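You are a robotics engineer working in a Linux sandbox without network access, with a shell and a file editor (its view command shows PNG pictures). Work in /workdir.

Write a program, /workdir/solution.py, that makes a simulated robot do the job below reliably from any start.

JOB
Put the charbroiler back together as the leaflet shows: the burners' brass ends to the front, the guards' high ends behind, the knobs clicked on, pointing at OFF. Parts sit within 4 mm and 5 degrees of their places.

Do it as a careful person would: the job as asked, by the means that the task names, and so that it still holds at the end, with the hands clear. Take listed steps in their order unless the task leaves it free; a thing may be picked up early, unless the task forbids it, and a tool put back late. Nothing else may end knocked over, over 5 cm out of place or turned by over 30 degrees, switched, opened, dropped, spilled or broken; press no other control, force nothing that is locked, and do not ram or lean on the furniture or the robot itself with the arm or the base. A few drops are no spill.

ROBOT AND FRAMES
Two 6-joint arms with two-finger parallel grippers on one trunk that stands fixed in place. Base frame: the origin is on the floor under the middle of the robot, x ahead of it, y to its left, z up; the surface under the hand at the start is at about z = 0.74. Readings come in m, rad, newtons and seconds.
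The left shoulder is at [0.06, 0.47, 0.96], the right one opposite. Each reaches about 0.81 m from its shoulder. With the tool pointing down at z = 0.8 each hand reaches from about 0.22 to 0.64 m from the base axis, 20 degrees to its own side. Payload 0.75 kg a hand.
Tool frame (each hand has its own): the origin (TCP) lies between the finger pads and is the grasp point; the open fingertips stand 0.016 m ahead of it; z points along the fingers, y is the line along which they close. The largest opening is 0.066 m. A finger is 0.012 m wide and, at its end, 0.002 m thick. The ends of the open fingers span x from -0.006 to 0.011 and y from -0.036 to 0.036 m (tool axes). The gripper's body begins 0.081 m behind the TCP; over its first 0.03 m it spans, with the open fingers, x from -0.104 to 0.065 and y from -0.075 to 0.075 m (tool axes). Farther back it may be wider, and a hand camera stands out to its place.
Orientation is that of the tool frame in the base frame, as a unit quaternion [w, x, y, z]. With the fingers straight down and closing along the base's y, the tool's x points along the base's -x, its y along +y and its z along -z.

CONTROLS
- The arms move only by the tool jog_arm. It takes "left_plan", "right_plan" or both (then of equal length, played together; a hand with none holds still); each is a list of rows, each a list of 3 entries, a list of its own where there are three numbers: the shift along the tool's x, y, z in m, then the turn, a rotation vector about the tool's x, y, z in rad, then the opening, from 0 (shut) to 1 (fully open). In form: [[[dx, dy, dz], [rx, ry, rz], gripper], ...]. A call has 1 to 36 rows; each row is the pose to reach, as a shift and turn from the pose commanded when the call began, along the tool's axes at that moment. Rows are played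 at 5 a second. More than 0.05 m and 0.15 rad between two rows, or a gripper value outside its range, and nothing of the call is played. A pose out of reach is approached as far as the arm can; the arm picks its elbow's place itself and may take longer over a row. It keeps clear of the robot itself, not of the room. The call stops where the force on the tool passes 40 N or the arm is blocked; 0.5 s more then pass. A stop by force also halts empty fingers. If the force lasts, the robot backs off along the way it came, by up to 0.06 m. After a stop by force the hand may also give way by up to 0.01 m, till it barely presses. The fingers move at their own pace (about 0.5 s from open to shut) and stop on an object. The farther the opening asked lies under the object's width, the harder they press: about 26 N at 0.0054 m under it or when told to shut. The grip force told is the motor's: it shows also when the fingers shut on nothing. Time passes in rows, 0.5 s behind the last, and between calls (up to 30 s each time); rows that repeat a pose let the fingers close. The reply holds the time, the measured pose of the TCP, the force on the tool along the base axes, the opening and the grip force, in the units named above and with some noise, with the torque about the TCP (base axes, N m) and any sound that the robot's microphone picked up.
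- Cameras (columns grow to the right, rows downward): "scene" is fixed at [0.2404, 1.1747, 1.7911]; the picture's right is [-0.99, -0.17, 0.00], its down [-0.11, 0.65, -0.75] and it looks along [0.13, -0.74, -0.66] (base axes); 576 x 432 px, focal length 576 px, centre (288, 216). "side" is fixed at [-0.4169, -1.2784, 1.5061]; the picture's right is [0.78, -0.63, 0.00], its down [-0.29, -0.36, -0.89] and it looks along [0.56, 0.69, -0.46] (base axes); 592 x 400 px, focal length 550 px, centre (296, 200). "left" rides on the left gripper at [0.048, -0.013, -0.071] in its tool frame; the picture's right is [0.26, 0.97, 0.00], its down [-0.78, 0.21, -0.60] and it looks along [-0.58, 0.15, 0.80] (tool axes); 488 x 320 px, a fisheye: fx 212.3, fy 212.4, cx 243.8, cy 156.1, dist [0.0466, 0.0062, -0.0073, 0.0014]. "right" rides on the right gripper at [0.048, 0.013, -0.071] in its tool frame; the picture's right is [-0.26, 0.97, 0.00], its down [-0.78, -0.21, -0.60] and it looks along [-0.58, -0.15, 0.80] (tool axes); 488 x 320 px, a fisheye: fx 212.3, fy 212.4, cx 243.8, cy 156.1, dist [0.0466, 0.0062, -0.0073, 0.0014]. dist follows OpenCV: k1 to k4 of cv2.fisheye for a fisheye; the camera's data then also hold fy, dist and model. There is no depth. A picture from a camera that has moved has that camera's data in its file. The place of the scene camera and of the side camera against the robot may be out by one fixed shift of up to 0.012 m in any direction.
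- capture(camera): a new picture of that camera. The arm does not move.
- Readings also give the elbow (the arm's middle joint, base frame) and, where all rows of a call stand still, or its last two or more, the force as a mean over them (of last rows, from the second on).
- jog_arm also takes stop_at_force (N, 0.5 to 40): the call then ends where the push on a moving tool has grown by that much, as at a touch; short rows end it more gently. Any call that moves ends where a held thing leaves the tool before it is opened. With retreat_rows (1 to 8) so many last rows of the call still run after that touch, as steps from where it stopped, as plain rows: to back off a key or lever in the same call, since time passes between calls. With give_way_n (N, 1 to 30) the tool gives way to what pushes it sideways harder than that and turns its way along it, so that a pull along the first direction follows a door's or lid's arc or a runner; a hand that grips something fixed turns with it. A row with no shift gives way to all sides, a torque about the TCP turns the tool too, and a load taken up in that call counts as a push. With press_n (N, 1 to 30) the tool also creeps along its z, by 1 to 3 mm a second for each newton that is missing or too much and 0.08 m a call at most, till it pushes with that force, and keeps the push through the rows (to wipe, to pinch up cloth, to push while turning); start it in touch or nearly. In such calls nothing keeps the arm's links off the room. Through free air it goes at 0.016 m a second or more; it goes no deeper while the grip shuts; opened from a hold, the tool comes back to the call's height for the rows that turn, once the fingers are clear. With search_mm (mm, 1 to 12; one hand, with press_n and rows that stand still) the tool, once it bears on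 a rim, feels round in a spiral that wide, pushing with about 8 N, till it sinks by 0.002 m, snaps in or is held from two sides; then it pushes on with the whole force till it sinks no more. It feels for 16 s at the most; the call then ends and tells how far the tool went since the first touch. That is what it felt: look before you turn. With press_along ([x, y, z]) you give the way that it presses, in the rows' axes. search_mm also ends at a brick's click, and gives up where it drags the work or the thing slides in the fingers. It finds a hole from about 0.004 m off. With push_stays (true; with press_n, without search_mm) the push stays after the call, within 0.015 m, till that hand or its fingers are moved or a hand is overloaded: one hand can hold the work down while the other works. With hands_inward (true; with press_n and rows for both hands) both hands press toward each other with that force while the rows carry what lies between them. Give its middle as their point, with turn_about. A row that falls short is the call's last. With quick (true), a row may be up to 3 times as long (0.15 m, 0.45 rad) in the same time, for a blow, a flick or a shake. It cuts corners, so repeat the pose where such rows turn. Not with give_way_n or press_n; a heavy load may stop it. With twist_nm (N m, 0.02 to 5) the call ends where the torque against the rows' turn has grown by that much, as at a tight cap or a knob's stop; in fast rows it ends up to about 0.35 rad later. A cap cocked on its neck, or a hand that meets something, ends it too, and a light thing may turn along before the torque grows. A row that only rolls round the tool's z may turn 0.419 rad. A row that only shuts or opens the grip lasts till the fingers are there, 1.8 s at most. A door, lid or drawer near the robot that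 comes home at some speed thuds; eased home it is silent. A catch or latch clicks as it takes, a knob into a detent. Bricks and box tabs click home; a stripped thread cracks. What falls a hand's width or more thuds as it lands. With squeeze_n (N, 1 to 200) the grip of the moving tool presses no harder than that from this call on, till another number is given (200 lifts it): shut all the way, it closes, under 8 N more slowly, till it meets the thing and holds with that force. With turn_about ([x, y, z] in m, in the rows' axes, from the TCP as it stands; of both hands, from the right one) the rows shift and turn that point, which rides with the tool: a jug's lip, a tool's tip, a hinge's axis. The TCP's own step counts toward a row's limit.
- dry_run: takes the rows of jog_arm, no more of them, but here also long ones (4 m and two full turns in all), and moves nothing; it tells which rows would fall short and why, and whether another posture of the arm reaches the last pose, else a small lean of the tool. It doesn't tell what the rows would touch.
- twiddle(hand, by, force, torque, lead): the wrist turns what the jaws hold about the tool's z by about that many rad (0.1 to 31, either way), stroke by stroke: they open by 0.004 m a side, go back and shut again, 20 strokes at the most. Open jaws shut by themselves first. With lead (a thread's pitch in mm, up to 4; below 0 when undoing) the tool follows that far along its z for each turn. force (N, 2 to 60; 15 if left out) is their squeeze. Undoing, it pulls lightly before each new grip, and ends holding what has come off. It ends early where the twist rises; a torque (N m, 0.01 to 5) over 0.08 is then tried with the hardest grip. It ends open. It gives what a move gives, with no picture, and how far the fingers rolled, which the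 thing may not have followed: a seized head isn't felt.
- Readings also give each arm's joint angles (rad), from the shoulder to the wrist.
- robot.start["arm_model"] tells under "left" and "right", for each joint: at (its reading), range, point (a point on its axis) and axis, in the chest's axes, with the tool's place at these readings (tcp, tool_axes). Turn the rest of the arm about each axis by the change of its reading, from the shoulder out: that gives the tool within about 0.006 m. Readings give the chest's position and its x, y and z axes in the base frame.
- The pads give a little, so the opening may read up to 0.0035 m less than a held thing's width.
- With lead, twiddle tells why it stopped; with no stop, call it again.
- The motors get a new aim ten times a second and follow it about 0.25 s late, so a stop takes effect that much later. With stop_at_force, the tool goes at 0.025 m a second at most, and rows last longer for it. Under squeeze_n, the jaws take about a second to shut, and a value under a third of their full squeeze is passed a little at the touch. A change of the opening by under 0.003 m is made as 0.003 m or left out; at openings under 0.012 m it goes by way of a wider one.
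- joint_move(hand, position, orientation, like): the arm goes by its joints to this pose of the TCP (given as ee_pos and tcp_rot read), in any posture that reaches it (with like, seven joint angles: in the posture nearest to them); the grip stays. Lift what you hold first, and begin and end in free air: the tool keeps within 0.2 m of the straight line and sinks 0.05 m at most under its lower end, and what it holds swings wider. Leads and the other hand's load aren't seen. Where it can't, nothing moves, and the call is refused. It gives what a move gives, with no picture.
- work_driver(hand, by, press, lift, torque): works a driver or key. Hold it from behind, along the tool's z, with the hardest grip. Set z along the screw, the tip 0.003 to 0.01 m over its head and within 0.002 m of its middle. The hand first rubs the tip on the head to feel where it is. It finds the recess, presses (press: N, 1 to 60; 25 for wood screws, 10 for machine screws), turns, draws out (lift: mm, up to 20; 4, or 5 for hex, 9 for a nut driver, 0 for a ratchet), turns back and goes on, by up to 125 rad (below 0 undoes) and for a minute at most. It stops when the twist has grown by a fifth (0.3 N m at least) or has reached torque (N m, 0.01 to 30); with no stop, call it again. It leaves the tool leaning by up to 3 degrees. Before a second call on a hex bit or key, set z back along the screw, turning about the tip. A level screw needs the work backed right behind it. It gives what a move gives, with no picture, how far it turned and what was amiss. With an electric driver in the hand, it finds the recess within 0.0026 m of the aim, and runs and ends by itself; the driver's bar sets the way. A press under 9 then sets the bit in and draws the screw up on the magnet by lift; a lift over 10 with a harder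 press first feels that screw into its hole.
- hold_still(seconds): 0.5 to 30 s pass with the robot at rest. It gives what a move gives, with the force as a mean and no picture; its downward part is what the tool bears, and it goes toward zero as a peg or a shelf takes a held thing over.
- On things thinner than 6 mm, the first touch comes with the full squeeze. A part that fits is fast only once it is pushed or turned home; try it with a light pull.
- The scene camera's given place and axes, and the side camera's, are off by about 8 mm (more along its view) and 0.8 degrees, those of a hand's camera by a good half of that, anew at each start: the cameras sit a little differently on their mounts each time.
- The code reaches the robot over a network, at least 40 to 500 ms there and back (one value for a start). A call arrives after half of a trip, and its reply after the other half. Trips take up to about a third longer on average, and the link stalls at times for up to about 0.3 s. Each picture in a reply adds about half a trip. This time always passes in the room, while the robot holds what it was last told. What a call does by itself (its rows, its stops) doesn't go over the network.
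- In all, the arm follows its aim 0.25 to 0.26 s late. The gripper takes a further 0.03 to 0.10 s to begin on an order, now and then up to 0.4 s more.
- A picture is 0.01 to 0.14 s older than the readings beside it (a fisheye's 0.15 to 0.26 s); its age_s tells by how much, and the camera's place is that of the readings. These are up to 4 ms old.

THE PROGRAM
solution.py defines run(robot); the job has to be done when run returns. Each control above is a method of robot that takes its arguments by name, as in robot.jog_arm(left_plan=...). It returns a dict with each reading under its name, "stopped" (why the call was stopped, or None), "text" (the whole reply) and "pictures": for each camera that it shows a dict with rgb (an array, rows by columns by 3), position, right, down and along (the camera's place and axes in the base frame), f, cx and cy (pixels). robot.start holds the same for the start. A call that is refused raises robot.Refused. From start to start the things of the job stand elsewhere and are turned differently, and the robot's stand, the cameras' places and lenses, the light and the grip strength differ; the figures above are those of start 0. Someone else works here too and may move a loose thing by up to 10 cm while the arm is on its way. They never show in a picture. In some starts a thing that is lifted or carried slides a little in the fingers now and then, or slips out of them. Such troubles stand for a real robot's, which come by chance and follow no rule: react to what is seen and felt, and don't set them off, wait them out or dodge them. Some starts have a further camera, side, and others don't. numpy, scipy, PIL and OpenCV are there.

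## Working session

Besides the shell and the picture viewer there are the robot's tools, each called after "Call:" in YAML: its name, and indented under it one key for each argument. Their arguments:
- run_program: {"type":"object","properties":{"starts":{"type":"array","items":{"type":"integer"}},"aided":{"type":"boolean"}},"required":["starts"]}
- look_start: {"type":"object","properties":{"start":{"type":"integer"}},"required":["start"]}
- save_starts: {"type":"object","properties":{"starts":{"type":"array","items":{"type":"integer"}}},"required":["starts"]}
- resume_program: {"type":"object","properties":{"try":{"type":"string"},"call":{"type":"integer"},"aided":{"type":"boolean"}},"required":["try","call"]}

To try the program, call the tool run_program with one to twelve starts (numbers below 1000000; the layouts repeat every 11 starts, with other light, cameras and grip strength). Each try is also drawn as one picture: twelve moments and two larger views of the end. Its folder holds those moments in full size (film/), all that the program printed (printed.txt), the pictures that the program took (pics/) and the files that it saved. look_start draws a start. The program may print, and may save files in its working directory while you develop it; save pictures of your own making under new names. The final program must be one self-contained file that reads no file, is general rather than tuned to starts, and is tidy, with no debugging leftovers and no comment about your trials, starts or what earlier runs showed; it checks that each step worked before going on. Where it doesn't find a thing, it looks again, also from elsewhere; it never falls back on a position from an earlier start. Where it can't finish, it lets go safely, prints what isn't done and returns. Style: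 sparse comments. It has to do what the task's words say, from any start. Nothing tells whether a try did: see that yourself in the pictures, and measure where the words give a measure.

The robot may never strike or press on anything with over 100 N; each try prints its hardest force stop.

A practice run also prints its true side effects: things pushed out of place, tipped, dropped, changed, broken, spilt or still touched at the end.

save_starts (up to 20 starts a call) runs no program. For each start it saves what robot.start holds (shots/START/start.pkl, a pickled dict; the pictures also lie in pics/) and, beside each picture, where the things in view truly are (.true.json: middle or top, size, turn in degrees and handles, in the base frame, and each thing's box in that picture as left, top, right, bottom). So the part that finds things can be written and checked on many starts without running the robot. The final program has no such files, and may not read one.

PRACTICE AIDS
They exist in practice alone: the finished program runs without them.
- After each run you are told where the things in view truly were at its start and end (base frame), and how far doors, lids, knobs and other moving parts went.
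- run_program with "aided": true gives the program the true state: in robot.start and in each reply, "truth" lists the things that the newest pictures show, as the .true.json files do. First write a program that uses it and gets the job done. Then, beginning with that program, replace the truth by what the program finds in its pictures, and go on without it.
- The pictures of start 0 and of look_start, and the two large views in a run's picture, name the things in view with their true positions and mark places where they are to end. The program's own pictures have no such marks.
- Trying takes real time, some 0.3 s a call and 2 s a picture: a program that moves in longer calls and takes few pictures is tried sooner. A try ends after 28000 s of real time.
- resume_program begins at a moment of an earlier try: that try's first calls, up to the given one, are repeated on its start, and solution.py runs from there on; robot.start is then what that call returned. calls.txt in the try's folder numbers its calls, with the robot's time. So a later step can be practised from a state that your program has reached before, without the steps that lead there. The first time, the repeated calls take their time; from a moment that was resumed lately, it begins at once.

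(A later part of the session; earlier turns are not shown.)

```bash
cd /workdir && cat src/d_search.py src/f_bench.py
```

```text
# ---------------------------------------------------------------- searching the table

class Overhead:
    """Pictures laid onto level planes, where edges at a plane's height agree from all views."""

    def __init__(self, views, x, y, cell=2 * MM):
        self.views, self.cell, self.levels = views, cell, {}
        self.x, self.y = np.arange(*x, cell), np.arange(*y, cell)
        self.grid = np.stack(np.meshgrid(self.x, self.y, [0.0], indexing='ij'), -1)[:, :, 0].astype(np.float32)
        self.open = np.ones(self.grid.shape[:2], np.uint8)

    def keep_to_table(self):
        _, _, dark, warm = self.level(TABLE)
        pale = cv2.morphologyEx((dark + warm < 0.3).astype(np.uint8), cv2.MORPH_OPEN, np.ones((5, 5), np.uint8))
        outlines = cv2.findContours(pale, cv2.RETR_EXTERNAL, cv2.CHAIN_APPROX_SIMPLE)[0]
        top = cv2.fillConvexPoly(0 * self.open, cv2.convexHull(max(outlines, key=cv2.contourArea)), 1)
        self.open &= cv2.erode(top, np.ones((5, 5), np.uint8))

    def blank(self, P):
        cells = np.rint((P[:, 1::-1] - (self.y[0], self.x[0])) / self.cell).astype(np.int32)
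        cv2.fillConvexPoly(self.open, cv2.convexHull(cells), 0)
        cv2.polylines(self.open, [cv2.convexHull(cells)], True, 0, 3)

    def level(self, z):
        """Edge direction (doubled angle, two layers), darkness and warmth of colour at a height."""
        key = int(round(z / (1.5 * self.cell)))
        if key not in self.levels:
            total, count = np.zeros((4,) + self.grid.shape[:2], np.float32), 1e-3
            for pic, camera in self.views:
                X = carry(inv(camera).astype(np.float32), self.grid + np.float32([0, 0, key * 1.5 * self.cell]))
                uv = pic.project(X)
                seen = cv2.erode(pic.shows(uv).astype(np.uint8), np.ones((3, 3), np.uint8)) * (X[..., 2] > 0)
                weight = (seen / (1 + (norm(X, axis=2) / pic.focal[0] / self.cell) ** 3)).astype(np.float32)
                grey, dark, warm = np.moveaxis(pic.read(pic.tones(), uv), 2, 0)
                gx, gy = np.gradient(grey)
                layers = [gx * gx - gy * gy, 2 * gx * gy, gx * gx + gy * gy]
                a, b, power = (cv2.GaussianBlur(v, (0, 0), 0.7) for v in layers)
                scale = power + 0.012 ** 2 + 0.3 * cv2.GaussianBlur(power, (0, 0), 2)
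                total += np.array([a / scale, b / scale, dark, warm]) * weight
                count = count + weight
            self.levels[key] = total / (count + 0.1)
        return self.levels[key]

    def scores(self, pattern, yaw, base):
        total = np.zeros(self.grid.shape[:2], np.float32)
        rows, columns = total.shape
        layers = {}
        for (x, y, z), angle, layer, weight in pattern:
            level = self.level(base + z)
            key = id(level), angle, layer
            if key not in layers:
                turn = np.float32(2 * (angle + yaw))
                layers[key] = self.open * (level[layer] if layer else level[0] * np.cos(turn) + level[1] * np.sin(turn))
            i, j = np.rint((rz(yaw) @ (x, y, 0))[:2] / self.cell).astype(int)
            if abs(i) < rows and abs(j) < columns:
                total[max(-i, 0):rows - max(i, 0), max(-j, 0):columns - max(j, 0)] += (
                    weight * layers[key][max(i, 0):rows + min(i, 0), max(j, 0):columns + min(j, 0)])
        return total

    def find(self, shape, yaws, count, base=TABLE):
        """The likeliest level poses of a shape, best first."""
        pattern, found = top_pattern(shape), []
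        for yaw in yaws:
            score = self.scores(pattern, yaw, base)
            peaks = np.flatnonzero(score == cv2.dilate(score, np.ones((9, 9), np.uint8)))
            for k in peaks[np.argsort(-score.flat[peaks])[:count]]:
                found.append((score.flat[k], flat(*self.grid.reshape(-1, 3)[k, :2], yaw, base)))
        ends, best = np.array([shape.low, shape.high]) * (1, 0, 0), []
        for score, T in sorted(found, key=lambda f: -f[0]):
            if all(norm(carry(T, ends) - carry(other, ends), axis=1).max() > 0.022 for _, other in best):
                best.append((score, T))
            if len(best) == count:
                break
        return best


def top_pattern(shape):
    """What marks a shape from above: (point, direction across the edge, layer, weight)."""
    rng = np.random.default_rng(0)
    P = shape.P + shape.out * 0.4 * MM
    open_above = ~shape.crossed(P, np.array([0.01, 0.01, 5.0]))[0]
    level = (np.abs(shape.T[:, 2]) < 0.5) & open_above & (shape.kind != shape.ROUND)
    across = np.round(np.arctan2(shape.T[:, 0], -shape.T[:, 1]) % np.pi, 2)
    pattern = []
    for ends, share in ((False, 0.7), (True, 0.3)):
        i = np.flatnonzero(level & ((np.abs(shape.T[:, 1]) > 0.7) == ends))
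        i = rng.permutation(i)[:int(110 * share)]
        pattern += [(shape.P[k], across[k], 0, share / len(i)) for k in i]
    middle = min(shape.high[2] / 2, 0.012)
    spots = rng.uniform(shape.low - 0.014, shape.high + 0.014, (4000, 3))
    spots[:, 2] = middle
    inside = np.maximum.reduceat(spots @ shape.planes[:, :3].T + shape.planes[:, 3], shape.starts, 1) < -2 * MM
    beside = spots[np.abs(shape.distance(spots) - 0.011) < 0.003][:24]
    for layer, tones in ((2, ('iron',)), (3, ('brass', 'copper'))):
        within = spots[inside[:, np.isin(shape.tones, tones)].any(1)][:24]
        if len(within):
            pattern += [(p, 0, layer, 0.6 / len(within)) for p in within]
            pattern += [(p, 0, layer, -0.5 / len(beside)) for p in beside]
    return pattern


# ---------------------------------------------------------------- what is known of the bench

class Part:
    def __init__(self, kind, pose, level=True):
        self.kind, self.pose, self.level = kind, pose, level
        self.home = pose if self.on_table() else None
        self.seat, self.spoilt = None, []

    def on_table(self):
        return self.level and self.pose[2, 3] < TABLE + 0.01

    def points(self):
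        return carry(self.pose, self.kind.points)


class View:
    def __init__(self, pic, arm):
        self.pic, self.camera, self.cov = pic, arm.camera(), arm.camera_cov()


def levelled(T, z):
    return flat(T[0, 3], T[1, 3], yaw_of(T), z)


def stand_gap(P):
    out = np.abs(P) - STAND
    return (norm(np.maximum(out, 0), axis=1) + np.minimum(out.max(1), 0)).min()


class Bench:
    SLIPS = ([(0, 0, swing) for swing in (0, -4, 4)],
             [(0, 0, swing) for swing in (-8, 8, -13, 13, -19, 19)] + [(-8, 0, 0), (8, 0, 0), (0, 6, 0)])

    def __init__(self, robot):
        self.robot = robot
        self.arms = [Arm(robot, hand) for hand in HANDS]
        self.body, self.parts = None, []
        self.far, self.wide = dict.fromkeys(SIDES, 0.75), 0.85

    def solids(self, skip=None):
        return [(BODY, self.body)] + [(part.kind.shape, part.pose) for part in self.parts if part is not skip]

    def gap(self, P, skip=None, reach=30 * MM):
        """Least distance of points from the body and the parts, up to reach."""
        least, low, high = reach, P.min(0), P.max(0)
        for shape, pose in self.solids(skip):
            corners = carry(pose, shape.corners)
            if (corners.min(0) < high + least).all() and (corners.max(0) > low - least).all():
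                Q = carry(inv(pose), P)
                Q = Q[((Q > shape.low - abs(least)) & (Q < shape.high + abs(least))).all(1)]
                if len(Q):
                    least = min(least, shape.distance(Q).min())
        return least

    def bounds(self, P):
        """Least distance of points from the table, the robot's stand and what stands behind the parts."""
        height, across = P[:, 2] - TABLE, carry(inv(self.body), P)[:, 1]
        far = np.select([across > OUTER, across < -OUTER], [self.far[1], self.far[-1]], 1.0)
        behind = 0.87 * (far + 0.014 + 0.55 * height - P[:, 0])
        return min(height.min(), behind.min(), (self.wide - np.abs(P[:, 1])).min(), stand_gap(P))

    def set_bounds(self):
        """The hands stay over the part of the table that the parts have shown to be free."""
        P = np.vstack([part.points() for part in self.parts] + [carry(self.body, BODY.corners) - (0.05, 0, 0)])
        self.far = {s: P[s * (P[:, 1] - self.body[1, 3]) > 0, 0].max() for s in SIDES}
        self.wide = max(0.8, np.abs(P[:, 1]).max() + 0.02)

    def room(self, arm, q, opening, part=None, held=None, reach=25 * MM):
        """Clearance of the hand, its load and the forearm from all but the given part."""
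        tool, fingers = arm.tool(q), np.vstack(fingers_at(opening))
        groups = [(carry(tool, fingers), 0), (carry(tool, PALM_POINTS), 3 * MM), (arm.forearm(q), 50 * MM)]
        if held is not None:
            groups.append((carry(tool @ held, part.kind.points), 0))
        # The robot guards its stand by the pose that it is told, not by the true one.
        least = min(reach, stand_gap(carry(chain(q)[0], np.vstack([fingers, PALM_POINTS])) + arm.shoulder) - 20 * MM)
        for P, padding in groups:
            least = min(least, self.bounds(P) - padding)
            if least > 0:
                least = self.gap(P, part, least + padding) - padding
        return least

    # single pictures

    def capture(self, camera):
        return Picture(self.robot.capture(camera=camera)['pictures'][camera])

    def fit(self, view, shape, pose, cov, skip=None, **options):
        into = inv(view.camera)
        A = adjoint(inv(into @ pose))
        others = [(s, into @ T) for s, T in self.solids(skip) if s is not shape or shape is not BODY]
        return Fit(view.pic, shape, into @ pose, cov + A @ view.cov @ A.T, others, **options)

    def sight(self, arm, fit, pose, freedom=np.zeros((6, 6))):
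        """Calibrates an arm from a thing whose pose is known but for some freedom."""
        A = adjoint(inv(fit.pose))
        info = fit.info @ np.linalg.inv(np.eye(6) + freedom @ fit.info)
        arm.calibrate(pose @ inv(fit.pose), A.T @ info @ A)

    def hide_fingers(self, pic, arm):
        for P in fingers_at(arm.opening):
            pic.hide(carry(inv(arm.mount), P), 3)

    def look(self, arm):
        pic = self.capture(arm.hand)
        self.hide_fingers(pic, arm)
        if arm.part:
            self.measure_load(arm, pic)
        fit = self.fit(View(pic, arm), BODY, self.body, np.zeros((6, 6)), tries=1500, runs=1)
        if fit.count > 80 and fit.support > 0.33:
            self.sight(arm, fit, self.body)
            if arm.part:
                arm.part.pose = arm.tool() @ arm.held
        return View(pic, arm)

    def measure_load(self, arm, pic):
        """Finds how the part lies in the fingers, between which it can slide and swing.
        A guard is seen edge on, which shows only a large slip."""
        part, A, edge_on = arm.part, adjoint(inv(arm.held) @ PADS), arm.part.kind is GUARD
        cov = A @ (spread(0.2, 0.12) if edge_on else spread((3, 0.4, 2), (0.6, 3, 0.3))) @ A.T
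        slip = untwist(inv(PADS) @ arm.held @ inv(arm.taken) @ PADS) * (1, 0, 1, 0, 1, 0)
        last = PADS @ twist(slip) @ inv(PADS) @ arm.taken
        if part.kind is BURNER:
            A, last = adjoint(frame(12 * MM * UP)), arm.held
            cov += A @ spread(0, (2.5, 0, 0)) @ A.T
        others = [(shape, inv(arm.camera()) @ T) for shape, T in self.solids(part)]
        fits = []
        for changes in self.SLIPS:
            for slide, sink, swing in changes:
                held = PADS @ frame((slide * MM, 0, sink * MM), ry(swing * DEG)) @ inv(PADS) @ last
                fits.append(Fit(pic, part.kind.shape, inv(arm.mount) @ held, cov, others, tries=1500, runs=1))
                fits[-1].merit -= norm((slide, sink, swing)) / 4 + 3.5 * edge_on * any((slide, sink, swing))
            fit = max(fits, key=lambda f: f.merit)
            if fit.support > max((0.93 if edge_on else 0.85) * arm.load_support, 0.3):
                break
        arm.load_support = fit.support
        if fit.support > 0.25:
            arm.held = arm.mount @ fit.pose
            part.pose = arm.tool() @ arm.held

    def measure(self, part, arm, view, doubt, variants=(np.eye(4),), least=0.4):
        """Finds a resting part near where it is thought to be; False if it is not there."""
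        fits = [self.fit(view, part.kind.shape, part.pose @ T, doubt, part) for T in variants]
        fits[0].merit += 1.5
        fit = max(fits, key=lambda f: f.merit)
        if fit.support < least or fit.count < 40:
            return False
        if part.level:
            height = part.pose[2, 3]
            self.sight(arm, fit, levelled(view.camera @ fit.pose, height), spread((100, 100, 0.7), (0.3, 0.3, 50)))
            part.pose = levelled(arm.camera() @ fit.pose, height)
        else:
            part.pose = view.camera @ fit.pose
        return True

    # the first survey

    def guess_body(self):
        """Poses of the body as the fixed cameras show it, likeliest first."""
        found = []
        for camera in ('scene', 'side'):
            if camera in self.robot.start['pictures']:
                pic = self.capture(camera)
                overhead = Overhead([(pic, pic.pose)], (0.1, 0.95), (-0.55, 0.55), 3 * MM)
                for _, T in overhead.find(BODY, np.arange(-12, 13, 3) * DEG, 8):
                    fit = Fit(pic, BODY, inv(pic.pose) @ T, spread((7, 7, 15), (1, 1, 2.5)), tries=2000, runs=1)
                    found.append((fit.support, levelled(pic.pose @ fit.pose, TABLE)))
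        return [T for _, T in sorted(found, key=lambda f: -f[0])]

    def find_mount(self, arm, pics):
        """The camera's place on the hand, from the outline of the open fingers."""
        A, nominal = adjoint(arm.mount), inv(arm.mount)
        fits = [Fit(pic, OPEN_FINGERS, nominal, A @ spread((3, 3, 5.5), 0.35) @ A.T, backlit=True) for pic in pics]
        arm.mount = inv(max(fits, key=lambda f: f.support).pose)

    def agreement(self, arm, shots):
        """Calibrates an arm anew from pictures of the body, and tells how well they then agree with it."""
        arm.forget()
        fits = []
        for arm.q, pic in shots:
            known = bool(arm.sights)
            fits.append(self.fit(View(pic, arm), BODY, self.body, np.zeros((6, 6)), tries=4000 if known else 20000, runs=3))
            if fits[-1].count > (100 if known else 400) and fits[-1].support > 0.37:
                self.sight(arm, fits[-1], self.body)
            arm.local = np.zeros(6)
        return np.average([f.support for f in fits], weights=[(f.count + 1) ** 0.5 for f in fits]) * (len(arm.sights) >= 3)

    def adopt(self, arm, shots, body):
        """Calibrates an arm from its first pictures; False if they do not show the body at the given pose.
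        The first picture can lead it astray, so several are tried as the first."""
        self.body, now = body, arm.q
        orders = [shots[k:4] + shots[:k] + shots[4:] for k in range(4)]
        score = self.agreement(arm, max(orders, key=lambda order: self.agreement(arm, order)))
        arm.q = now
        return score > 0.4

    def views_of(self, arm, shots):
        now, views = arm.q, []
        for arm.q, pic in shots:
            views.append(View(pic, arm))
        arm.q = now
        return views

    @staticmethod
    def best_views(points, views, count):
        def seen(view):
            uv = view.pic.project(carry(inv(view.camera), points))
            shown = view.pic.shows(uv)
            return shown.mean() ** 2 * np.ptp(uv, axis=0).max() if shown.mean() > 0.4 else 0

        return [view for view in sorted(views, key=seen)[-count:] if seen(view)]

    def support(self, part, views, doubt):
        """How well pictures show a part at about its pose, and the pose that they show."""
        fits = [(view, self.fit(view, part.kind.shape, part.pose, doubt, part, tries=600, runs=1))
                for view in self.best_views(part.points(), views, 4)]
        fits = [(view, fit) for view, fit in fits if fit.count]
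        if not fits:
            return 0, part.pose
        moves = np.median([untwist(inv(part.pose) @ view.camera @ fit.pose) for view, fit in fits], axis=0)
        return np.mean([fit.support for _, fit in fits]), part.pose @ twist(moves)

    def missing(self, kind):
        return len(kind.seats) - sum(part.kind is kind for part in self.parts)

    def search_table(self, views, x=(0.12, 0.92), y=(-0.92, 0.88)):
        """Adds the parts that are not accounted for, as far as pictures show them on the table."""
        views = [copy.deepcopy(view) for view in views]
        for view in views:
            for P in BODY_BLOCKS:
                view.pic.hide(carry(inv(view.camera) @ self.body, P), 2)
        overhead = Overhead([(view.pic, view.camera) for view in views], x, y, 2.5 * MM)
        overhead.keep_to_table()
        table = overhead.open
        for kind, least in ((BURNER, 1.0), (GRATE, 0.6), (RADIANT, 0.55), (KNOB, 0.65), (TROUGH, 0.35), (GUARD, 0.35)):
            if not self.missing(kind):
                continue
            overhead.open = table.copy()
            for part in self.parts:
                overhead.blank(part.points())
            rated, doubt = [], spread((8, 3, 0.5), (0.3, 0.3, 25 if kind is KNOB else 2))
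            for score, T in overhead.find(kind.shape, kind.yaws, 2 * self.missing(kind) + 4):
                support, T = self.support(Part(kind, T), views, doubt) if score > least else (0, T)
                if support > 0.48:
                    rated.append((support + score / 2, Part(kind, levelled(T, TABLE))))
            for _, part in sorted(rated, key=lambda r: -r[0]):
                if self.missing(kind) and BODY.distance(carry(inv(self.body), part.points())).min() > -2 * MM:
                    self.admit(part, views)

    def admit(self, part, views):
        """Adds a part on the table unless another lies there; one that the pictures no longer show has been pushed away."""
        outline = lambda p: cv2.convexHull((p.points()[:, :2] / MM).astype(np.float32))
        share = lambda a, b: cv2.intersectConvexConvex(a, b)[0] / min(cv2.contourArea(a), cv2.contourArea(b))
        rivals = [other for other in self.parts if other.on_table() and share(outline(part), outline(other)) > 0.06]
        if all(self.support(other, views, spread(0.5, 0.2))[0] < 0.42 for other in rivals):
            self.parts = [other for other in self.parts if other not in rivals] + [part]

    def search_heaps(self, views, kind, near):
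        """Adds a part that has fallen onto the body or onto other parts, where it may lie tilted."""
        doubt, rated = spread((8, 4, 10), (4, 3, 25 if kind is KNOB else 2)), []
        tilts = [frame(R=ry(a * DEG)) for a in (0, -7, 7)]
        for view in self.best_views(near + skin(-90, 90, -90, 90, -60, -60, 30), views, 3):
            overhead = Overhead([(view.pic, view.camera)], near[0] + (-0.25, 0.25), near[1] + (-0.25, 0.25), 2.5 * MM)
            for other in self.parts:
                if other.kind is kind and other.seat is not None:
                    overhead.blank(carry(other.pose, kind.points * (1, 0.6, 1)))
            for base in TABLE + np.array([12, 75, 105, 140]) * MM:
                for _, T in overhead.find(kind.shape, kind.yaws, 4, base):
                    if self.gap(carry(T, kind.points)) < 20 * MM:
                        fits = (self.fit(view, kind.shape, T @ tilt, doubt, tries=1500, runs=1) for tilt in tilts)
                        part = Part(kind, view.camera @ max(fits, key=lambda f: f.merit).pose, level=False)
                        support, part.pose = self.support(part, views, spread(1.5, 0.8))
                        if -5 * MM < min(self.gap(part.points()), part.points()[:, 2].min() - TABLE) < 5 * MM:
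                            rated.append((support - abs(part.pose[2, 1]) / 4, part))
        support, part = max(rated, key=lambda r: r[0], default=(0, None))
        if support > 0.45:
            self.parts.append(part)
```

```bash
cd /workdir && cat src/e_arm.py; cat dev/dbg.py
```

```text
# ---------------------------------------------------------------- the arms

UPPER_ARM, ELBOW_SET, FOREARM, HAND = 0.3059, 0.196, 0.3, 0.1997
LOWEST = np.array([-2.0, -1.1, ELBOW_SET + 0.3, -2.8, 0.26, -2.85])
HIGHEST = np.array([2.0, 1.265, 2.8, 2.8, 2.05, 2.85])
FAST, SLOW = 32 * MM, 5 * MM
CAMERA_MOUNT = {'left': frame((0.048, -0.0128, -0.071), rot((-0.5433, -0.4199, 1.2654))),
                'right': frame((0.048, 0.0128, -0.0702), rot((-0.4481, -0.5832, 1.7606)))}


def chain(q):
    """Tool pose from the shoulder, the elbow and wrist, and the tool's twist per joint."""
    turned = rz(q[0])
    fore = turned @ ry(q[1] + q[2])
    rolled = fore @ rz(q[3])
    R = rolled @ ry(q[4]) @ rz(q[5])
    elbow = turned @ ry(q[1] + ELBOW_SET)[:, 2] * UPPER_ARM
    wrist = elbow + fore[:, 2] * FOREARM
    axes = np.array([(0, 0, 1), turned[:, 1], turned[:, 1], fore[:, 2], rolled[:, 1], R[:, 2]])
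    return frame(wrist + R[:, 2] * HAND, R), np.array([elbow, wrist]), axes


def jacobian(q):
    T, (elbow, wrist), axes = chain(q)
    levers = T[:3, 3] - np.array([0 * elbow, 0 * elbow, elbow, wrist, wrist, wrist])
    return np.c_[np.cross(axes, levers) @ T[:3, :3], axes @ T[:3, :3]].T


def unchain(T):
    """Joint angles for tool poses from the shoulder; beyond reach the elbow comes out straight."""
    x, y, z = np.moveaxis(T[..., :3, 3] - T[..., :3, 2] * HAND, -1, 0)
    pan, r = np.arctan2(y, x), np.hypot(x, y)
    bend = np.arccos(np.clip((r * r + z * z - UPPER_ARM ** 2 - FOREARM ** 2) / (2 * UPPER_ARM * FOREARM), -1, 1))
    lift = np.arctan2(r, z) - np.arctan2(FOREARM * np.sin(bend), UPPER_ARM + FOREARM * np.cos(bend))
    c, s, cf, sf = np.cos(pan), np.sin(pan), np.cos(lift + bend), np.sin(lift + bend)
    rows = np.array([[c * cf, s * cf, -sf], [-s, c, 0 * c], [c * sf, s * sf, cf]])
    W = np.moveaxis(rows, (0, 1), (-2, -1)) @ T[..., :3, :3]
    return np.stack([pan, lift - ELBOW_SET, bend + ELBOW_SET, np.arctan2(W[..., 1, 2], W[..., 0, 2]),
                     np.arccos(np.clip(W[..., 2, 2], -1, 1)), np.arctan2(W[..., 2, 1], -W[..., 2, 0])], -1)


def allowed(q, slack=0.0):
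    return ((q > LOWEST - slack) & (q < HIGHEST + slack)).all(-1)


def effort(q, weight):
    """How far the shoulder must trail its command in order to rise with a load."""
    fore = q[..., 1] + q[..., 2]
    wrist = UPPER_ARM * np.sin(q[..., 1] + ELBOW_SET) + FOREARM * np.sin(fore)
    hand = HAND * (np.sin(fore) * np.cos(q[..., 4]) + np.cos(fore) * np.cos(q[..., 3]) * np.sin(q[..., 4]))
    return 0.0428 + 0.09 * (wrist - 0.45) + 0.0091 * weight * (wrist + hand)


def with_shoulder(q, angle, height):
    """The posture with the shoulder at a given angle, the wrist at a height above its own and the hand's bearing kept."""
    T, (_, wrist), _ = chain(q)
    drop = wrist[2] + height - UPPER_ARM * np.cos(angle + ELBOW_SET)
    elbow = max(np.arccos(np.clip(drop / FOREARM, -1, 1)) - angle, LOWEST[2] - 0.05)
    wrist = chain(np.r_[q[0], angle, elbow, q[3:]])[1][1]
    return unchain(frame(wrist + HAND * T[:3, 2], T[:3, :3]))


class Play:
    """How far the joints rest from their command: sag, and friction against the last motion."""
    JERK = np.array([1.2, 2, 2.7, 3, 3, 3]) * 1e-3

    def __init__(self):
        self.values = 1e-3 * np.array([[0, 0, 0, 2.3, 0, 0], [23, 60, 6.6, 19.4, 29, 2.5], [5, 0, 4, 7, 0, 1],
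                                       [0, 0, 20, 3, 0, 0], [0, 0, 20, 4, 0, 0], [0, 0, 0, 3, 0, 0]])
        doubt = 1e-3 * np.array([[2, 3, 0, 1, 2, 0], [6, 15, 1, 3, 8, 0.7], [8, 15, 3, 2, 4, 2],
                                 [3, 3, 15, 1, 1, 0], [6, 6, 15, 1, 1, 0], [3, 3, 0, 1, 1, 0]])
        self.cov = np.array([np.diag(d ** 2) for d in doubt])
        self.side, self.weight = np.zeros(6), 0.0

    def terms(self, q, side):
        far = UPPER_ARM * np.sin(q[1] + ELBOW_SET) + FOREARM * np.sin(q[1] + q[2]) - 0.45
        load = -self.weight * chain(q)[0][2, :3] @ jacobian(q)[:3]
        return np.c_[np.ones(6), np.full(6, far), load, -side, -side * far, -side * np.abs(load)]

    def offset(self, q, side):
        return (self.terms(q, side) * self.values).sum(1)

    def unsettle(self, milliradians):
        """Lets the sag drift, and the friction a little."""
        self.cov[:, 0, 0] += np.square(1e-3 * np.asarray(milliradians))
        self.cov[:, 3, 3] += np.square(0.25e-3 * np.asarray(milliradians))

    def learn(self, q, command, sliding):
        h = self.terms(q, self.side)
        gain = np.einsum('jab,jb->ja', self.cov, h) * sliding[:, None]
        stretched = np.array([0, 1, 2, 0, 1, 0]) * 1.2e-3 / max(q[2] - ELBOW_SET, 0.2)
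        total = (gain * h).sum(1) + (0.8 * self.JERK) ** 2 + stretched ** 2
        self.values += gain * ((q - command - (h * self.values).sum(1)) / total)[:, None]
        self.cov -= gain[:, :, None] * gain[:, None] / total[:, None, None]


class Halted(Exception):
    """A step did not go as planned."""


class Lost(Halted):
    """A part is not where it was thought to be."""

    def __init__(self, part, how):
        super().__init__(f'a {part.kind.name} {how}')
        self.part = part


class Arm:
    """One arm. q holds joint readings; tool and camera give where these truly put the hand."""
    DOUBT = np.r_[25 * MM, 25 * MM, 5 * MM, np.array([0.4, 0.4, 2, 0.8, 0.8, 2.5, 2.5, 2.5]) * DEG,
                  np.full(3, 1.2 * MM), np.full(3, 0.2 * DEG)]
    SCATTER = spread(0.6, 0.17)
    SUBSETS = np.array(list(itertools.product((False, True), repeat=6)))

    def __init__(self, robot, hand):
        self.robot, self.hand = robot, hand
        self.side = 1 if hand == 'left' else -1
        self.shoulder = np.array([0.06, 0.47 * self.side, 0.96])
        self.mount = CAMERA_MOUNT[hand]
        self.forget()
        self.play, self.stall = Play(), 0.071
        self.hold(None)
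        self.read(robot.start)
        self.grip = 1.0
        self.command, self.adrift = self.reading, True

    def read(self, reply):
        value = lambda name: np.array(reply[f'{self.hand}_{name}'], float)
        turn = Rotation.from_quat(np.roll(value('tcp_rot'), -1)).as_matrix()
        self.reading, self.angles = frame(value('ee_pos') - self.shoulder, turn), value('joint angles')
        q = self.angles[[0, 1, 3, 4, 5, 6]] * (-self.side, 1, 1, -self.side, 1, -self.side)
        J, miss = jacobian(q)[:3], (inv(chain(q)[0]) @ self.reading)[:3, 3]
        self.q = q + J.T @ np.linalg.solve(J @ J.T + 0.1 * np.eye(3), miss)
        self.opening = float(value('gripper_width'))
        if self.part:
            self.part.pose = self.tool() @ self.held

    # where the hand truly is

    def forget(self):
        self.errors, self.cov, self.sights = np.zeros(17), np.diag(self.DOUBT ** 2), []
        self.local = np.zeros(6)

    def base(self, errors):
        return frame(self.shoulder + errors[:3], rot((errors[3], errors[4], 0)))

    def modelled(self, q, errors):
        return self.base(errors) @ chain(q + errors[5:11])[0] @ self.mount @ twist(errors[11:])

    def slopes(self, q, errors):
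        camera = self.modelled(q, errors)
        from_base = adjoint(inv(camera) @ self.base(errors))[:, :5]
        return np.c_[from_base, adjoint(inv(self.mount)) @ jacobian(q + errors[5:11]), np.eye(6)]

    def camera(self, q=None):
        return self.modelled(self.q if q is None else q, self.errors) @ twist(self.local)

    def tool(self, q=None):
        return self.camera(q) @ inv(self.mount)

    def joints(self, tools):
        end = self.mount @ twist(self.errors[11:]) @ twist(self.local) @ inv(self.mount)
        return unchain(inv(self.base(self.errors)) @ tools @ inv(end)) - self.errors[5:11]

    def forearm(self, q):
        elbow, wrist = carry(self.base(self.errors), chain(q + self.errors[5:11])[1])
        return np.linspace(elbow, wrist, 9)

    def camera_cov(self):
        H = self.slopes(self.q, self.errors)
        return H @ self.cov @ H.T + self.SCATTER

    def calibrate(self, camera, info):
        """Takes in where a picture of the body has shown the camera to be."""
        noise = np.linalg.inv(info + np.linalg.inv(spread(100, 30)))
        self.sights.append((self.q, camera, np.linalg.inv(noise + self.SCATTER)))
        for _ in range(3 if len(self.sights) < 4 else 1):
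            H, g = np.diag(self.DOUBT ** -2), -self.errors / self.DOUBT ** 2
            for q, seen, weight in self.sights:
                miss, J = untwist(inv(self.modelled(q, self.errors)) @ seen), self.slopes(q, self.errors)
                trust = 1 / (1 + miss @ weight @ miss / 25) if len(self.sights) > 3 else 1
                H, g = H + trust * J.T @ weight @ J, g + trust * J.T @ weight @ miss
            self.cov = np.linalg.inv(H)
            self.errors = self.errors + self.cov @ g
        self.local = 0.8 * self.SCATTER @ weight @ untwist(inv(self.modelled(self.q, self.errors)) @ camera)

    def hold(self, part, held=None, width=None):
        self.part, self.held, self.taken, self.width, self.load_support = part, held, held, width, 0.6
        self.play.weight = part.kind.weight if part else 0.0
        self.play.unsettle([0, 3, 3, 1, 2, 0])

    def wrenched(self):
        """Whether something turns the load so hard that it pries the fingers apart."""
        return self.opening > self.width + 2.5 * MM

    # moving

    def can_lift(self, q):
        """Far out, the shoulder can hold and lower a heavy part but not raise it."""
        return effort(q, self.play.weight) < self.stall

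    def rest_command(self):
        self.play.side = np.zeros(6)
        return chain(np.clip(self.q - self.play.offset(self.q, self.play.side), LOWEST, HIGHEST))[0]

    def anchor(self):
        """In free air, makes the commanded pose known again."""
        if self.adrift:
            goal = self.rest_command()
            turn = np.roll(Rotation.from_matrix(goal[:3, :3]).as_quat(), 1)
            try:
                reply = self.robot.joint_move(hand=self.hand, position=(goal[:3, 3] + self.shoulder).tolist(),
                                              orientation=turn.tolist(), like=self.angles.tolist())
            except self.robot.Refused:
                return
            self.read(reply)
            self.command, self.adrift = goal, bool(reply['stopped'])
            self.play.unsettle([3, 8, 8, 3, 3, 3])

    def send(self, poses, **options):
        steps = [untwist(inv(self.command) @ T).tolist() for T in poses]
        reply = self.robot.jog_arm(**{self.hand + '_plan': [[s[:3], s[3:], self.grip] for s in steps]}, **options)
        self.command = poses[-1]
        self.read(reply)
        short = any(words in reply['text'] for words in ('out of reach', "robot's body", 'short by'))
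        if reply['stopped'] or short or options:
            self.command, self.adrift = self.rest_command(), True
            self.play.unsettle([5, 15, 10, 5, 5, 5])
        if self.part and ('left the tool' in str(reply['stopped']) or self.opening < self.width - 6 * MM):
            raise Lost(self.part, 'slipped out of the fingers')
        if short or reply['stopped'] and not options:
            raise Halted(f"the {self.hand} arm was stopped: {reply['stopped'] or 'out of reach'}")
        return reply

    def set_fingers(self, opening):
        self.grip = float(np.clip(opening / FULL_OPENING, 0, 1))
        self.send([self.command] * 3)

    @staticmethod
    def stride(a, b):
        """Length of a move, with turns counted as the way of a point 0.31 m out."""
        twists = np.array([jacobian(q) @ (b - a) for q in (a, (a + b) / 2, b)])
        return max(norm(twists[:, :3], axis=1).max(), 0.31 * norm(twists[:, 3:], axis=1).max(), 0.2 * np.abs(b - a).max())

    def move(self, path, pace=FAST, touching=False):
        """Takes the joints through the given angles. A joint that is to rest gets a command in the middle of its play."""
        play, rows, travel = self.play, [], 0.0
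        last, q = unchain(self.command), self.q
        for goal in path:
            start, step, side = q, goal - q, np.sign(goal - q)
            eased = last + 0.8 * (play.offset(q, play.side) - play.offset(q, 0 * side))
            pace_here = pace if min(q[2], goal[2]) > ELBOW_SET + 0.6 else min(pace, FAST / 2)
            parts = int(np.ceil(self.stride(q, goal) / pace_here - 0.1)) or 1
            for share in np.arange(0 if pace < FAST and (side != play.side)[:3].any() else 1, parts + 1) / parts:
                q = start + step * share
                command = np.where(side == 0, eased, q - play.offset(q, side))
                command[2] = max(command[2], ELBOW_SET + 0.2)
                count = int(self.stride(last, command) / (40 * MM if pace == FAST else 8 * MM)) + 1
                rows += [chain(last + (command - last) * k / count)[0] for k in range(1, count + 1)]
                last = command
            play.side, travel = side, travel + norm(step)
        play.unsettle(np.array([0.6, 1.5, 1.5, 0.8, 1.2, 0.7]) * (0.7 + 2.5 * min(travel, 1.5)))
        self.local = self.local * np.exp(-travel ** 2)
        rows.append(rows[-1])
        for first in range(0, len(rows), 36):
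            self.send(rows[first:first + 36])
        if self.part and side[1] < 0 and self.q[1] - q[1] > 0.012 and self.q[1] - last[1] > 0.082:
            self.stall = min(self.stall, effort(self.q, play.weight) - 0.002)
        elif pace < FAST:
            done = (self.q - start) * side
            play.learn(self.q, last, done > np.maximum(0.7 * np.abs(step), 2e-3) if touching else (side != 0) & (done > -2e-3))

    def trimmed(self, goal, point, upright):
        """Joint angles toward a tool pose; a joint stays put where moving it would do more harm than good."""
        wanted = self.joints(goal)
        if not allowed(wanted, 0.08):
            raise Halted(f'the {self.hand} arm cannot reach')
        step = wanted - self.q
        A = np.array([1, 1, upright, 0.04, 0.04, 0.1])[:, None] * adjoint(inv(frame(point)) @ goal) @ jacobian(wanted)
        best, least, strong = self.q, np.inf, self.can_lift(self.q)
        for moving in self.SUBSETS:
            B = A[:, moving]
            change = np.zeros(6)
            change[moving] = step[moving] + np.linalg.solve(B.T @ B + 4e-4 * np.eye(moving.sum()), B.T @ A @ (step * ~moving))
            jerk = self.play.JERK * np.where(change * self.play.side > 0, 0.8, 1.0) * moving
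            cost = norm(A @ (change - step)) ** 2 + norm(A * jerk) ** 2 + 4e-4 * norm(change - step) ** 2
            if cost < least and (strong or change[1] >= 0):
                best, least = self.q + change, cost
        return best

    def creep(self, goal, point=None, upright=1.0, tolerance=np.inf, touching=False):
        """A short exact move that brings a point of the hand or its load to where the goal has it."""
        point = goal[:3, 3] if point is None else point
        for _ in range(4):
            q = self.trimmed(goal, point, upright)
            if (q == self.q).all():
                return
            self.move([q], SLOW, touching)
            miss = untwist(inv(frame(point)) @ self.tool() @ inv(goal) @ frame(point))
            if norm(miss * (1, 1, upright / 2, 0.02, 0.02, 0.1)) < tolerance:
                return


# ======== development hooks
import pickle, time, traceback
np.set_printoptions(precision=1, suppress=True, linewidth=200)
KNAME = {'tube burner': 'burner', 'flame radiant': 'radiant', 'cast iron grate': 'grate', 'splash guard': 'guard', 'grease trough': 'trough', 'gas knob': 'knob'}
class Spy:
    def __init__(s, robot): s.r, s.start, s.Refused, s.n, s.truth, s.last, s.t = robot, robot.start, robot.Refused, 0, robot.start.get('truth'), robot.start, 0
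    def __getattr__(s, name):
        def call(**kw):
            s.n += 1
            r = getattr(s.r, name)(**kw)
            if name == 'capture': s.truth, s.raw = r.get('truth'), r['pictures'][kw['camera']]
            else:
                s.last, s.t = r, r.get('time_s', s.t)
                extra = [l for l in r['text'].split('\n') if any(w in l.lower() for w in ('sound', 'heard', 'click', 'thud', 'reach', 'short', 'left the', 'slid'))]
                if r.get('stopped') or extra or len(kw) > 1 and name == 'jog_arm': log('!!', name, r.get('stopped'), ' / '.join(l for l in r['text'].split('\n') if not l.startswith(('left_', 'right_', 'chest', 'time_s')))[:330])
            return r
        return call
SPY = None; W = np.eye(4); DUMP = []; JOB = None
def log(*a): print('%4d' % SPY.n, *a, flush=True, file=OUT)
def true_poses():
    return [(KNAME[t['name']], flat(t['centre'][0], t['centre'][1], (t['yaw'] + (0 if t['name'] == 'grease trough' else 90)) * DEG, t['foot_top_z'][0]), t) for t in SPY.truth or [] if t['name'] in KNAME]
def versus(part):
    c = [(norm((inv(W) @ T)[:3, 3] - part.pose[:3, 3]), inv(W) @ T, t) for k, T, t in true_poses() if k == part.kind.name]
    if not c: return ''
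    d, T, t = min(c, key=lambda x: x[0])
    if d > .06: return 'true: none near'
    T = min((T @ u for u in part.kind.turns), key=lambda U: norm(U - part.pose))
    mid = carry(part.pose, (part.kind.shape.low + part.kind.shape.high) / 2)
    e = (np.r_[T[:2, 3], t['centre'][2]] - mid) @ rz(yaw_of(part.pose))
    return 'true-mine %s yaw %.1f' % (e / MM, wrap(yaw_of(T) - yaw_of(part.pose)) / DEG)
def desc(s):
    G = s.grasp; rel = inv(s.spot.pose) @ s.pose
    return '%s p%.0f r%.0f o%.0f w%.0f t%.0f z%.0f op%.1f h%.0f' % (s.arm.hand[0], np.arcsin(G[2, 0]) / DEG, np.arcsin(G[2, 1]) / DEG, carry(G, FINGERTIP - (0, 0, .004))[0] / MM, s.width / MM, np.arcsin(rel[2, 1]) / DEG, rel[2, 3] / MM, (s.opening - s.width) / 2 / MM, s.hover / MM)
def hook(cls, name):
    def deco(f):
        old = getattr(cls, name); setattr(cls, name, lambda *a, **k: f(old, *a, **k))
    return deco
def tw(T): d = untwist(T); return np.r_[d[:3] / MM, d[3:] / DEG]
FITS = []
@hook(Fit, '__init__')
def _(old, s, pic, shape, guess, cov, *a, **k):
    old(s, pic, shape, guess, cov, *a, **k); FITS.append((shape, s, guess)); del FITS[:-30]
@hook(Job, 'survey')
def _(old, job):
    global W, JOB
    JOB = job; old(job); b = job.bench
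    log('survey', {k.name: b.missing(k) for k in KINDS if b.missing(k)}, 'body', b.body[:2, 3] / MM, '%.2f' % (yaw_of(b.body) / DEG), 'cpu %.0f' % time.process_time())
    tr = [(KNAME[t['name']], np.array(t['centre'][:2])) for t in SPY.start.get('truth') or [] if t['name'] in KNAME]
    if tr:
        pairs = [(p.pose[:2, 3], min((c for k, c in tr if k == p.kind.name), key=lambda c: norm(c - p.pose[:2, 3]), default=np.zeros(2))) for p in b.parts]
        A, B = map(np.array, zip(*[(a, c) for a, c in pairs if norm(a - c) < .03]))
        a, c = A - A.mean(0), B - B.mean(0); yaw = np.arctan2((a[:, 0] * c[:, 1] - a[:, 1] * c[:, 0]).sum(), (a * c).sum())
        W = frame(np.r_[B.mean(0) - rz(yaw)[:2, :2] @ A.mean(0), 0], rz(yaw))
        log('W', tw(W), 'rms %.1f' % (np.sqrt(((A @ W[:2, :2].T + W[:2, 3] - B) ** 2).mean()) / MM), 'true body', (W @ b.body)[:2, 3] / MM, '%.2f' % (yaw_of(W @ b.body) / DEG))
TARGET = None
@hook(Bench, 'look')
def _(old, b, arm, *a, **k):
    before, held = arm.tool(), arm.held; del FITS[:]
    v = old(b, arm, *a, **k)
    f = [f for s, f, g in FITS if s is BODY]
    txt = 'look ' + ('body n%d s%.2f' % (f[-1].count, f[-1].support) if f else '') + ' dtool %s' % tw(inv(before) @ arm.tool())
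    if arm.part:
        f = [f for s, f, g in FITS if s is arm.part.kind.shape]
        if f: txt += ' | load s%.2f/%d d%s' % (arm.load_support, len(f), tw(inv(PADS) @ arm.held @ inv(held) @ PADS))
        if TARGET is not None: m = arm.part.kind.misfit(arm.part.pose, TARGET) / MM; txt += ' | x%.1f y%.1f,%.1f z%.1f,%.1f' % (m[:, 0].mean(), *m[:, 1], *m[:, 2])
        txt += ' ' + versus(arm.part)
    log(txt)
    DUMP.append(dict(n=SPY.n, raw=SPY.raw, hand=arm.hand, q=arm.q, camera=v.camera, cov=v.cov, mount=arm.mount, opening=arm.opening, held=arm.held, load=b.parts.index(arm.part) if arm.part else None, body=b.body, parts=[(p.kind.name, p.pose, p.seat) for p in b.parts], truth=SPY.truth, W=W))
    return v
@hook(Bench, 'measure')
def _(old, b, part, *a, **k):
    before = part.pose; del FITS[:]
    ok = old(b, part, *a, **k); f = max((f for s, f, g in FITS if s is part.kind.shape), key=lambda f: f.merit)
    log('measure', part.kind.name, bool(ok), 'n%d s%.2f' % (f.count, f.support), 'd', tw(inv(before) @ part.pose), versus(part)); return ok
@hook(Plan, '__init__')
def _(old, P, b, part, *a, **k):
    t = time.process_time(); old(P, b, part, *a, **k)
    log('PLAN', part.kind.name, (part.pose[:3, 3] / MM).round(), 'cost %.1f %.1fs' % (P.cost, time.process_time() - t), 'seat', P.steps[-1].spot.seat if P.steps else None, ' | '.join(desc(s) for s in P.steps))
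@hook(Job, 'put')
def _(old, job, part, stance):
    global TARGET
    TARGET = stance.pose
    try: return old(job, part, stance)
    finally: TARGET = None
@hook(Arm, 'set_fingers')
def _(old, arm, w):
    before = arm.tool(); old(arm, w)
    if w == 0 or arm.part: log('fingers %.1f -> %.1f' % (w / MM, arm.opening / MM), 'F%.0f' % SPY.last[arm.hand + '_gripper_force'], 'moved', tw(inv(before) @ arm.tool()))
@hook(Arm, 'creep')
def _(old, arm, goal, point=None, *a, **k):
    old(arm, goal, point, *a, **k)
    p = goal[:3, 3] if point is None else point
    if VERBOSE: log('  creep err', (carry(arm.tool() @ inv(goal), p) - p) / MM, untwist(arm.tool() @ inv(goal))[3:] / DEG)
MOVES = []
@hook(Arm, 'move')
def _(old, arm, path, pace=FAST, touching=False):
    q0, c0, side = arm.q, unchain(arm.command), arm.play.side
    try: old(arm, path, pace, touching)
    except Halted: snap('halt', hand=arm.hand, q0=q0, path=path); raise
    MOVES.append(dict(n=SPY.n, t=SPY.t, hand=arm.hand, q0=q0, c0=c0, side0=side, side=arm.play.side, path=np.array(path), c=unchain(arm.command), q=arm.q, pace=pace, rest=0, free=not touching, load=arm.part and arm.part.kind.name, held=arm.held, force=SPY.last[arm.hand + '_wrist_force']))
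@hook(Rake, '__init__')
def _(old, r, b, part):
    old(r, b, part); log('RAKE', part.kind.name, ((r.shift / MM).round(), r.opening, r.gripping) if r.tools else None, [round(np.arccos(-T[2, 2]) / DEG) for T in r.tools])
def snap(why, **more):
    b = JOB.bench
    arms = [{k: v for k, v in a.__dict__.items() if k not in ('robot', 'play', 'part', 'sights')} for a in b.arms]
    SNAPS.append(dict(n=SPY.n, why=why, body=b.body, far=b.far, wide=b.wide, parts=[(p.kind.name, p.pose, p.seat, p.level, p.home) for p in b.parts], arms=arms, loads=[b.parts.index(a.part) if a.part in b.parts else None for a in b.arms], **more))
SNAPS = []
old_route = find_route
def find_route(bench, arm, goal, *a, **k):
    t = time.process_time()
    try: r = old_route(bench, arm, goal, *a, **k)
    except Halted: snap('route', hand=arm.hand, goal=goal); raise
    if time.process_time() - t > 3: log('slow route %.1f' % (time.process_time() - t))
    return r
@hook(Job, 'recover')
def _(old, job, trouble):
    log('TROUBLE', trouble); snap('trouble'); old(job, trouble)
@hook(Job, 'sits')
def _(old, job, part, arm):
    wanted = part.pose; ok = old(job, part, arm)
    log('SITS' if ok else 'MISSEATED', part.kind.name, tw(inv(wanted) @ part.pose), versus(part)); return ok
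@hook(Job, 'advance')
def _(old, job, kind):
    snap('advance'); old(job, kind)
@hook(Bench, 'search_table')
def _(old, b, *a, **k):
    n = len(b.parts); old(b, *a, **k)
    log('search', len(b.parts) - n, 'found; missing', {k.name: b.missing(k) for k in KINDS if b.missing(k)}, [(p.kind.name, (p.pose[:2, 3] / MM).round(), versus(p)) for p in b.parts[n:]] if n else '')
@hook(Job, 'install')
def _(old, job, kind):
    return old(job, kind) if not ONLY or kind.name in ONLY else True
def report():
    if not JOB or JOB.bench.body is None: return
    b = JOB.bench
    print('seated', ''.join(str(sum(p.seat is not None for p in b.parts if p.kind is k)) for k in KINDS), 'calls', SPY.n, 'sim %.0f cpu %.0f' % (SPY.t, time.process_time()))
ONLY = ()
VERBOSE = True
main = run
def run(robot):
    global SPY
    SPY = Spy(robot)
    global OUT
    OUT = open('log.txt', 'w')
    try: main(SPY)
    except Exception: print(traceback.format_exc()[-600:]); log(traceback.format_exc())
    log('END sim %.0f s cpu %.0f s' % (SPY.t, time.process_time()))
    report(); pickle.dump(dict(snaps=SNAPS, start={k: v for k, v in robot.start.items() if k != 'pictures'}, W=W), open('snaps.pkl', 'wb'))
    pickle.dump(DUMP, open('dump.pkl', 'wb')); pickle.dump(MOVES, open('moves.pkl', 'wb'))
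```

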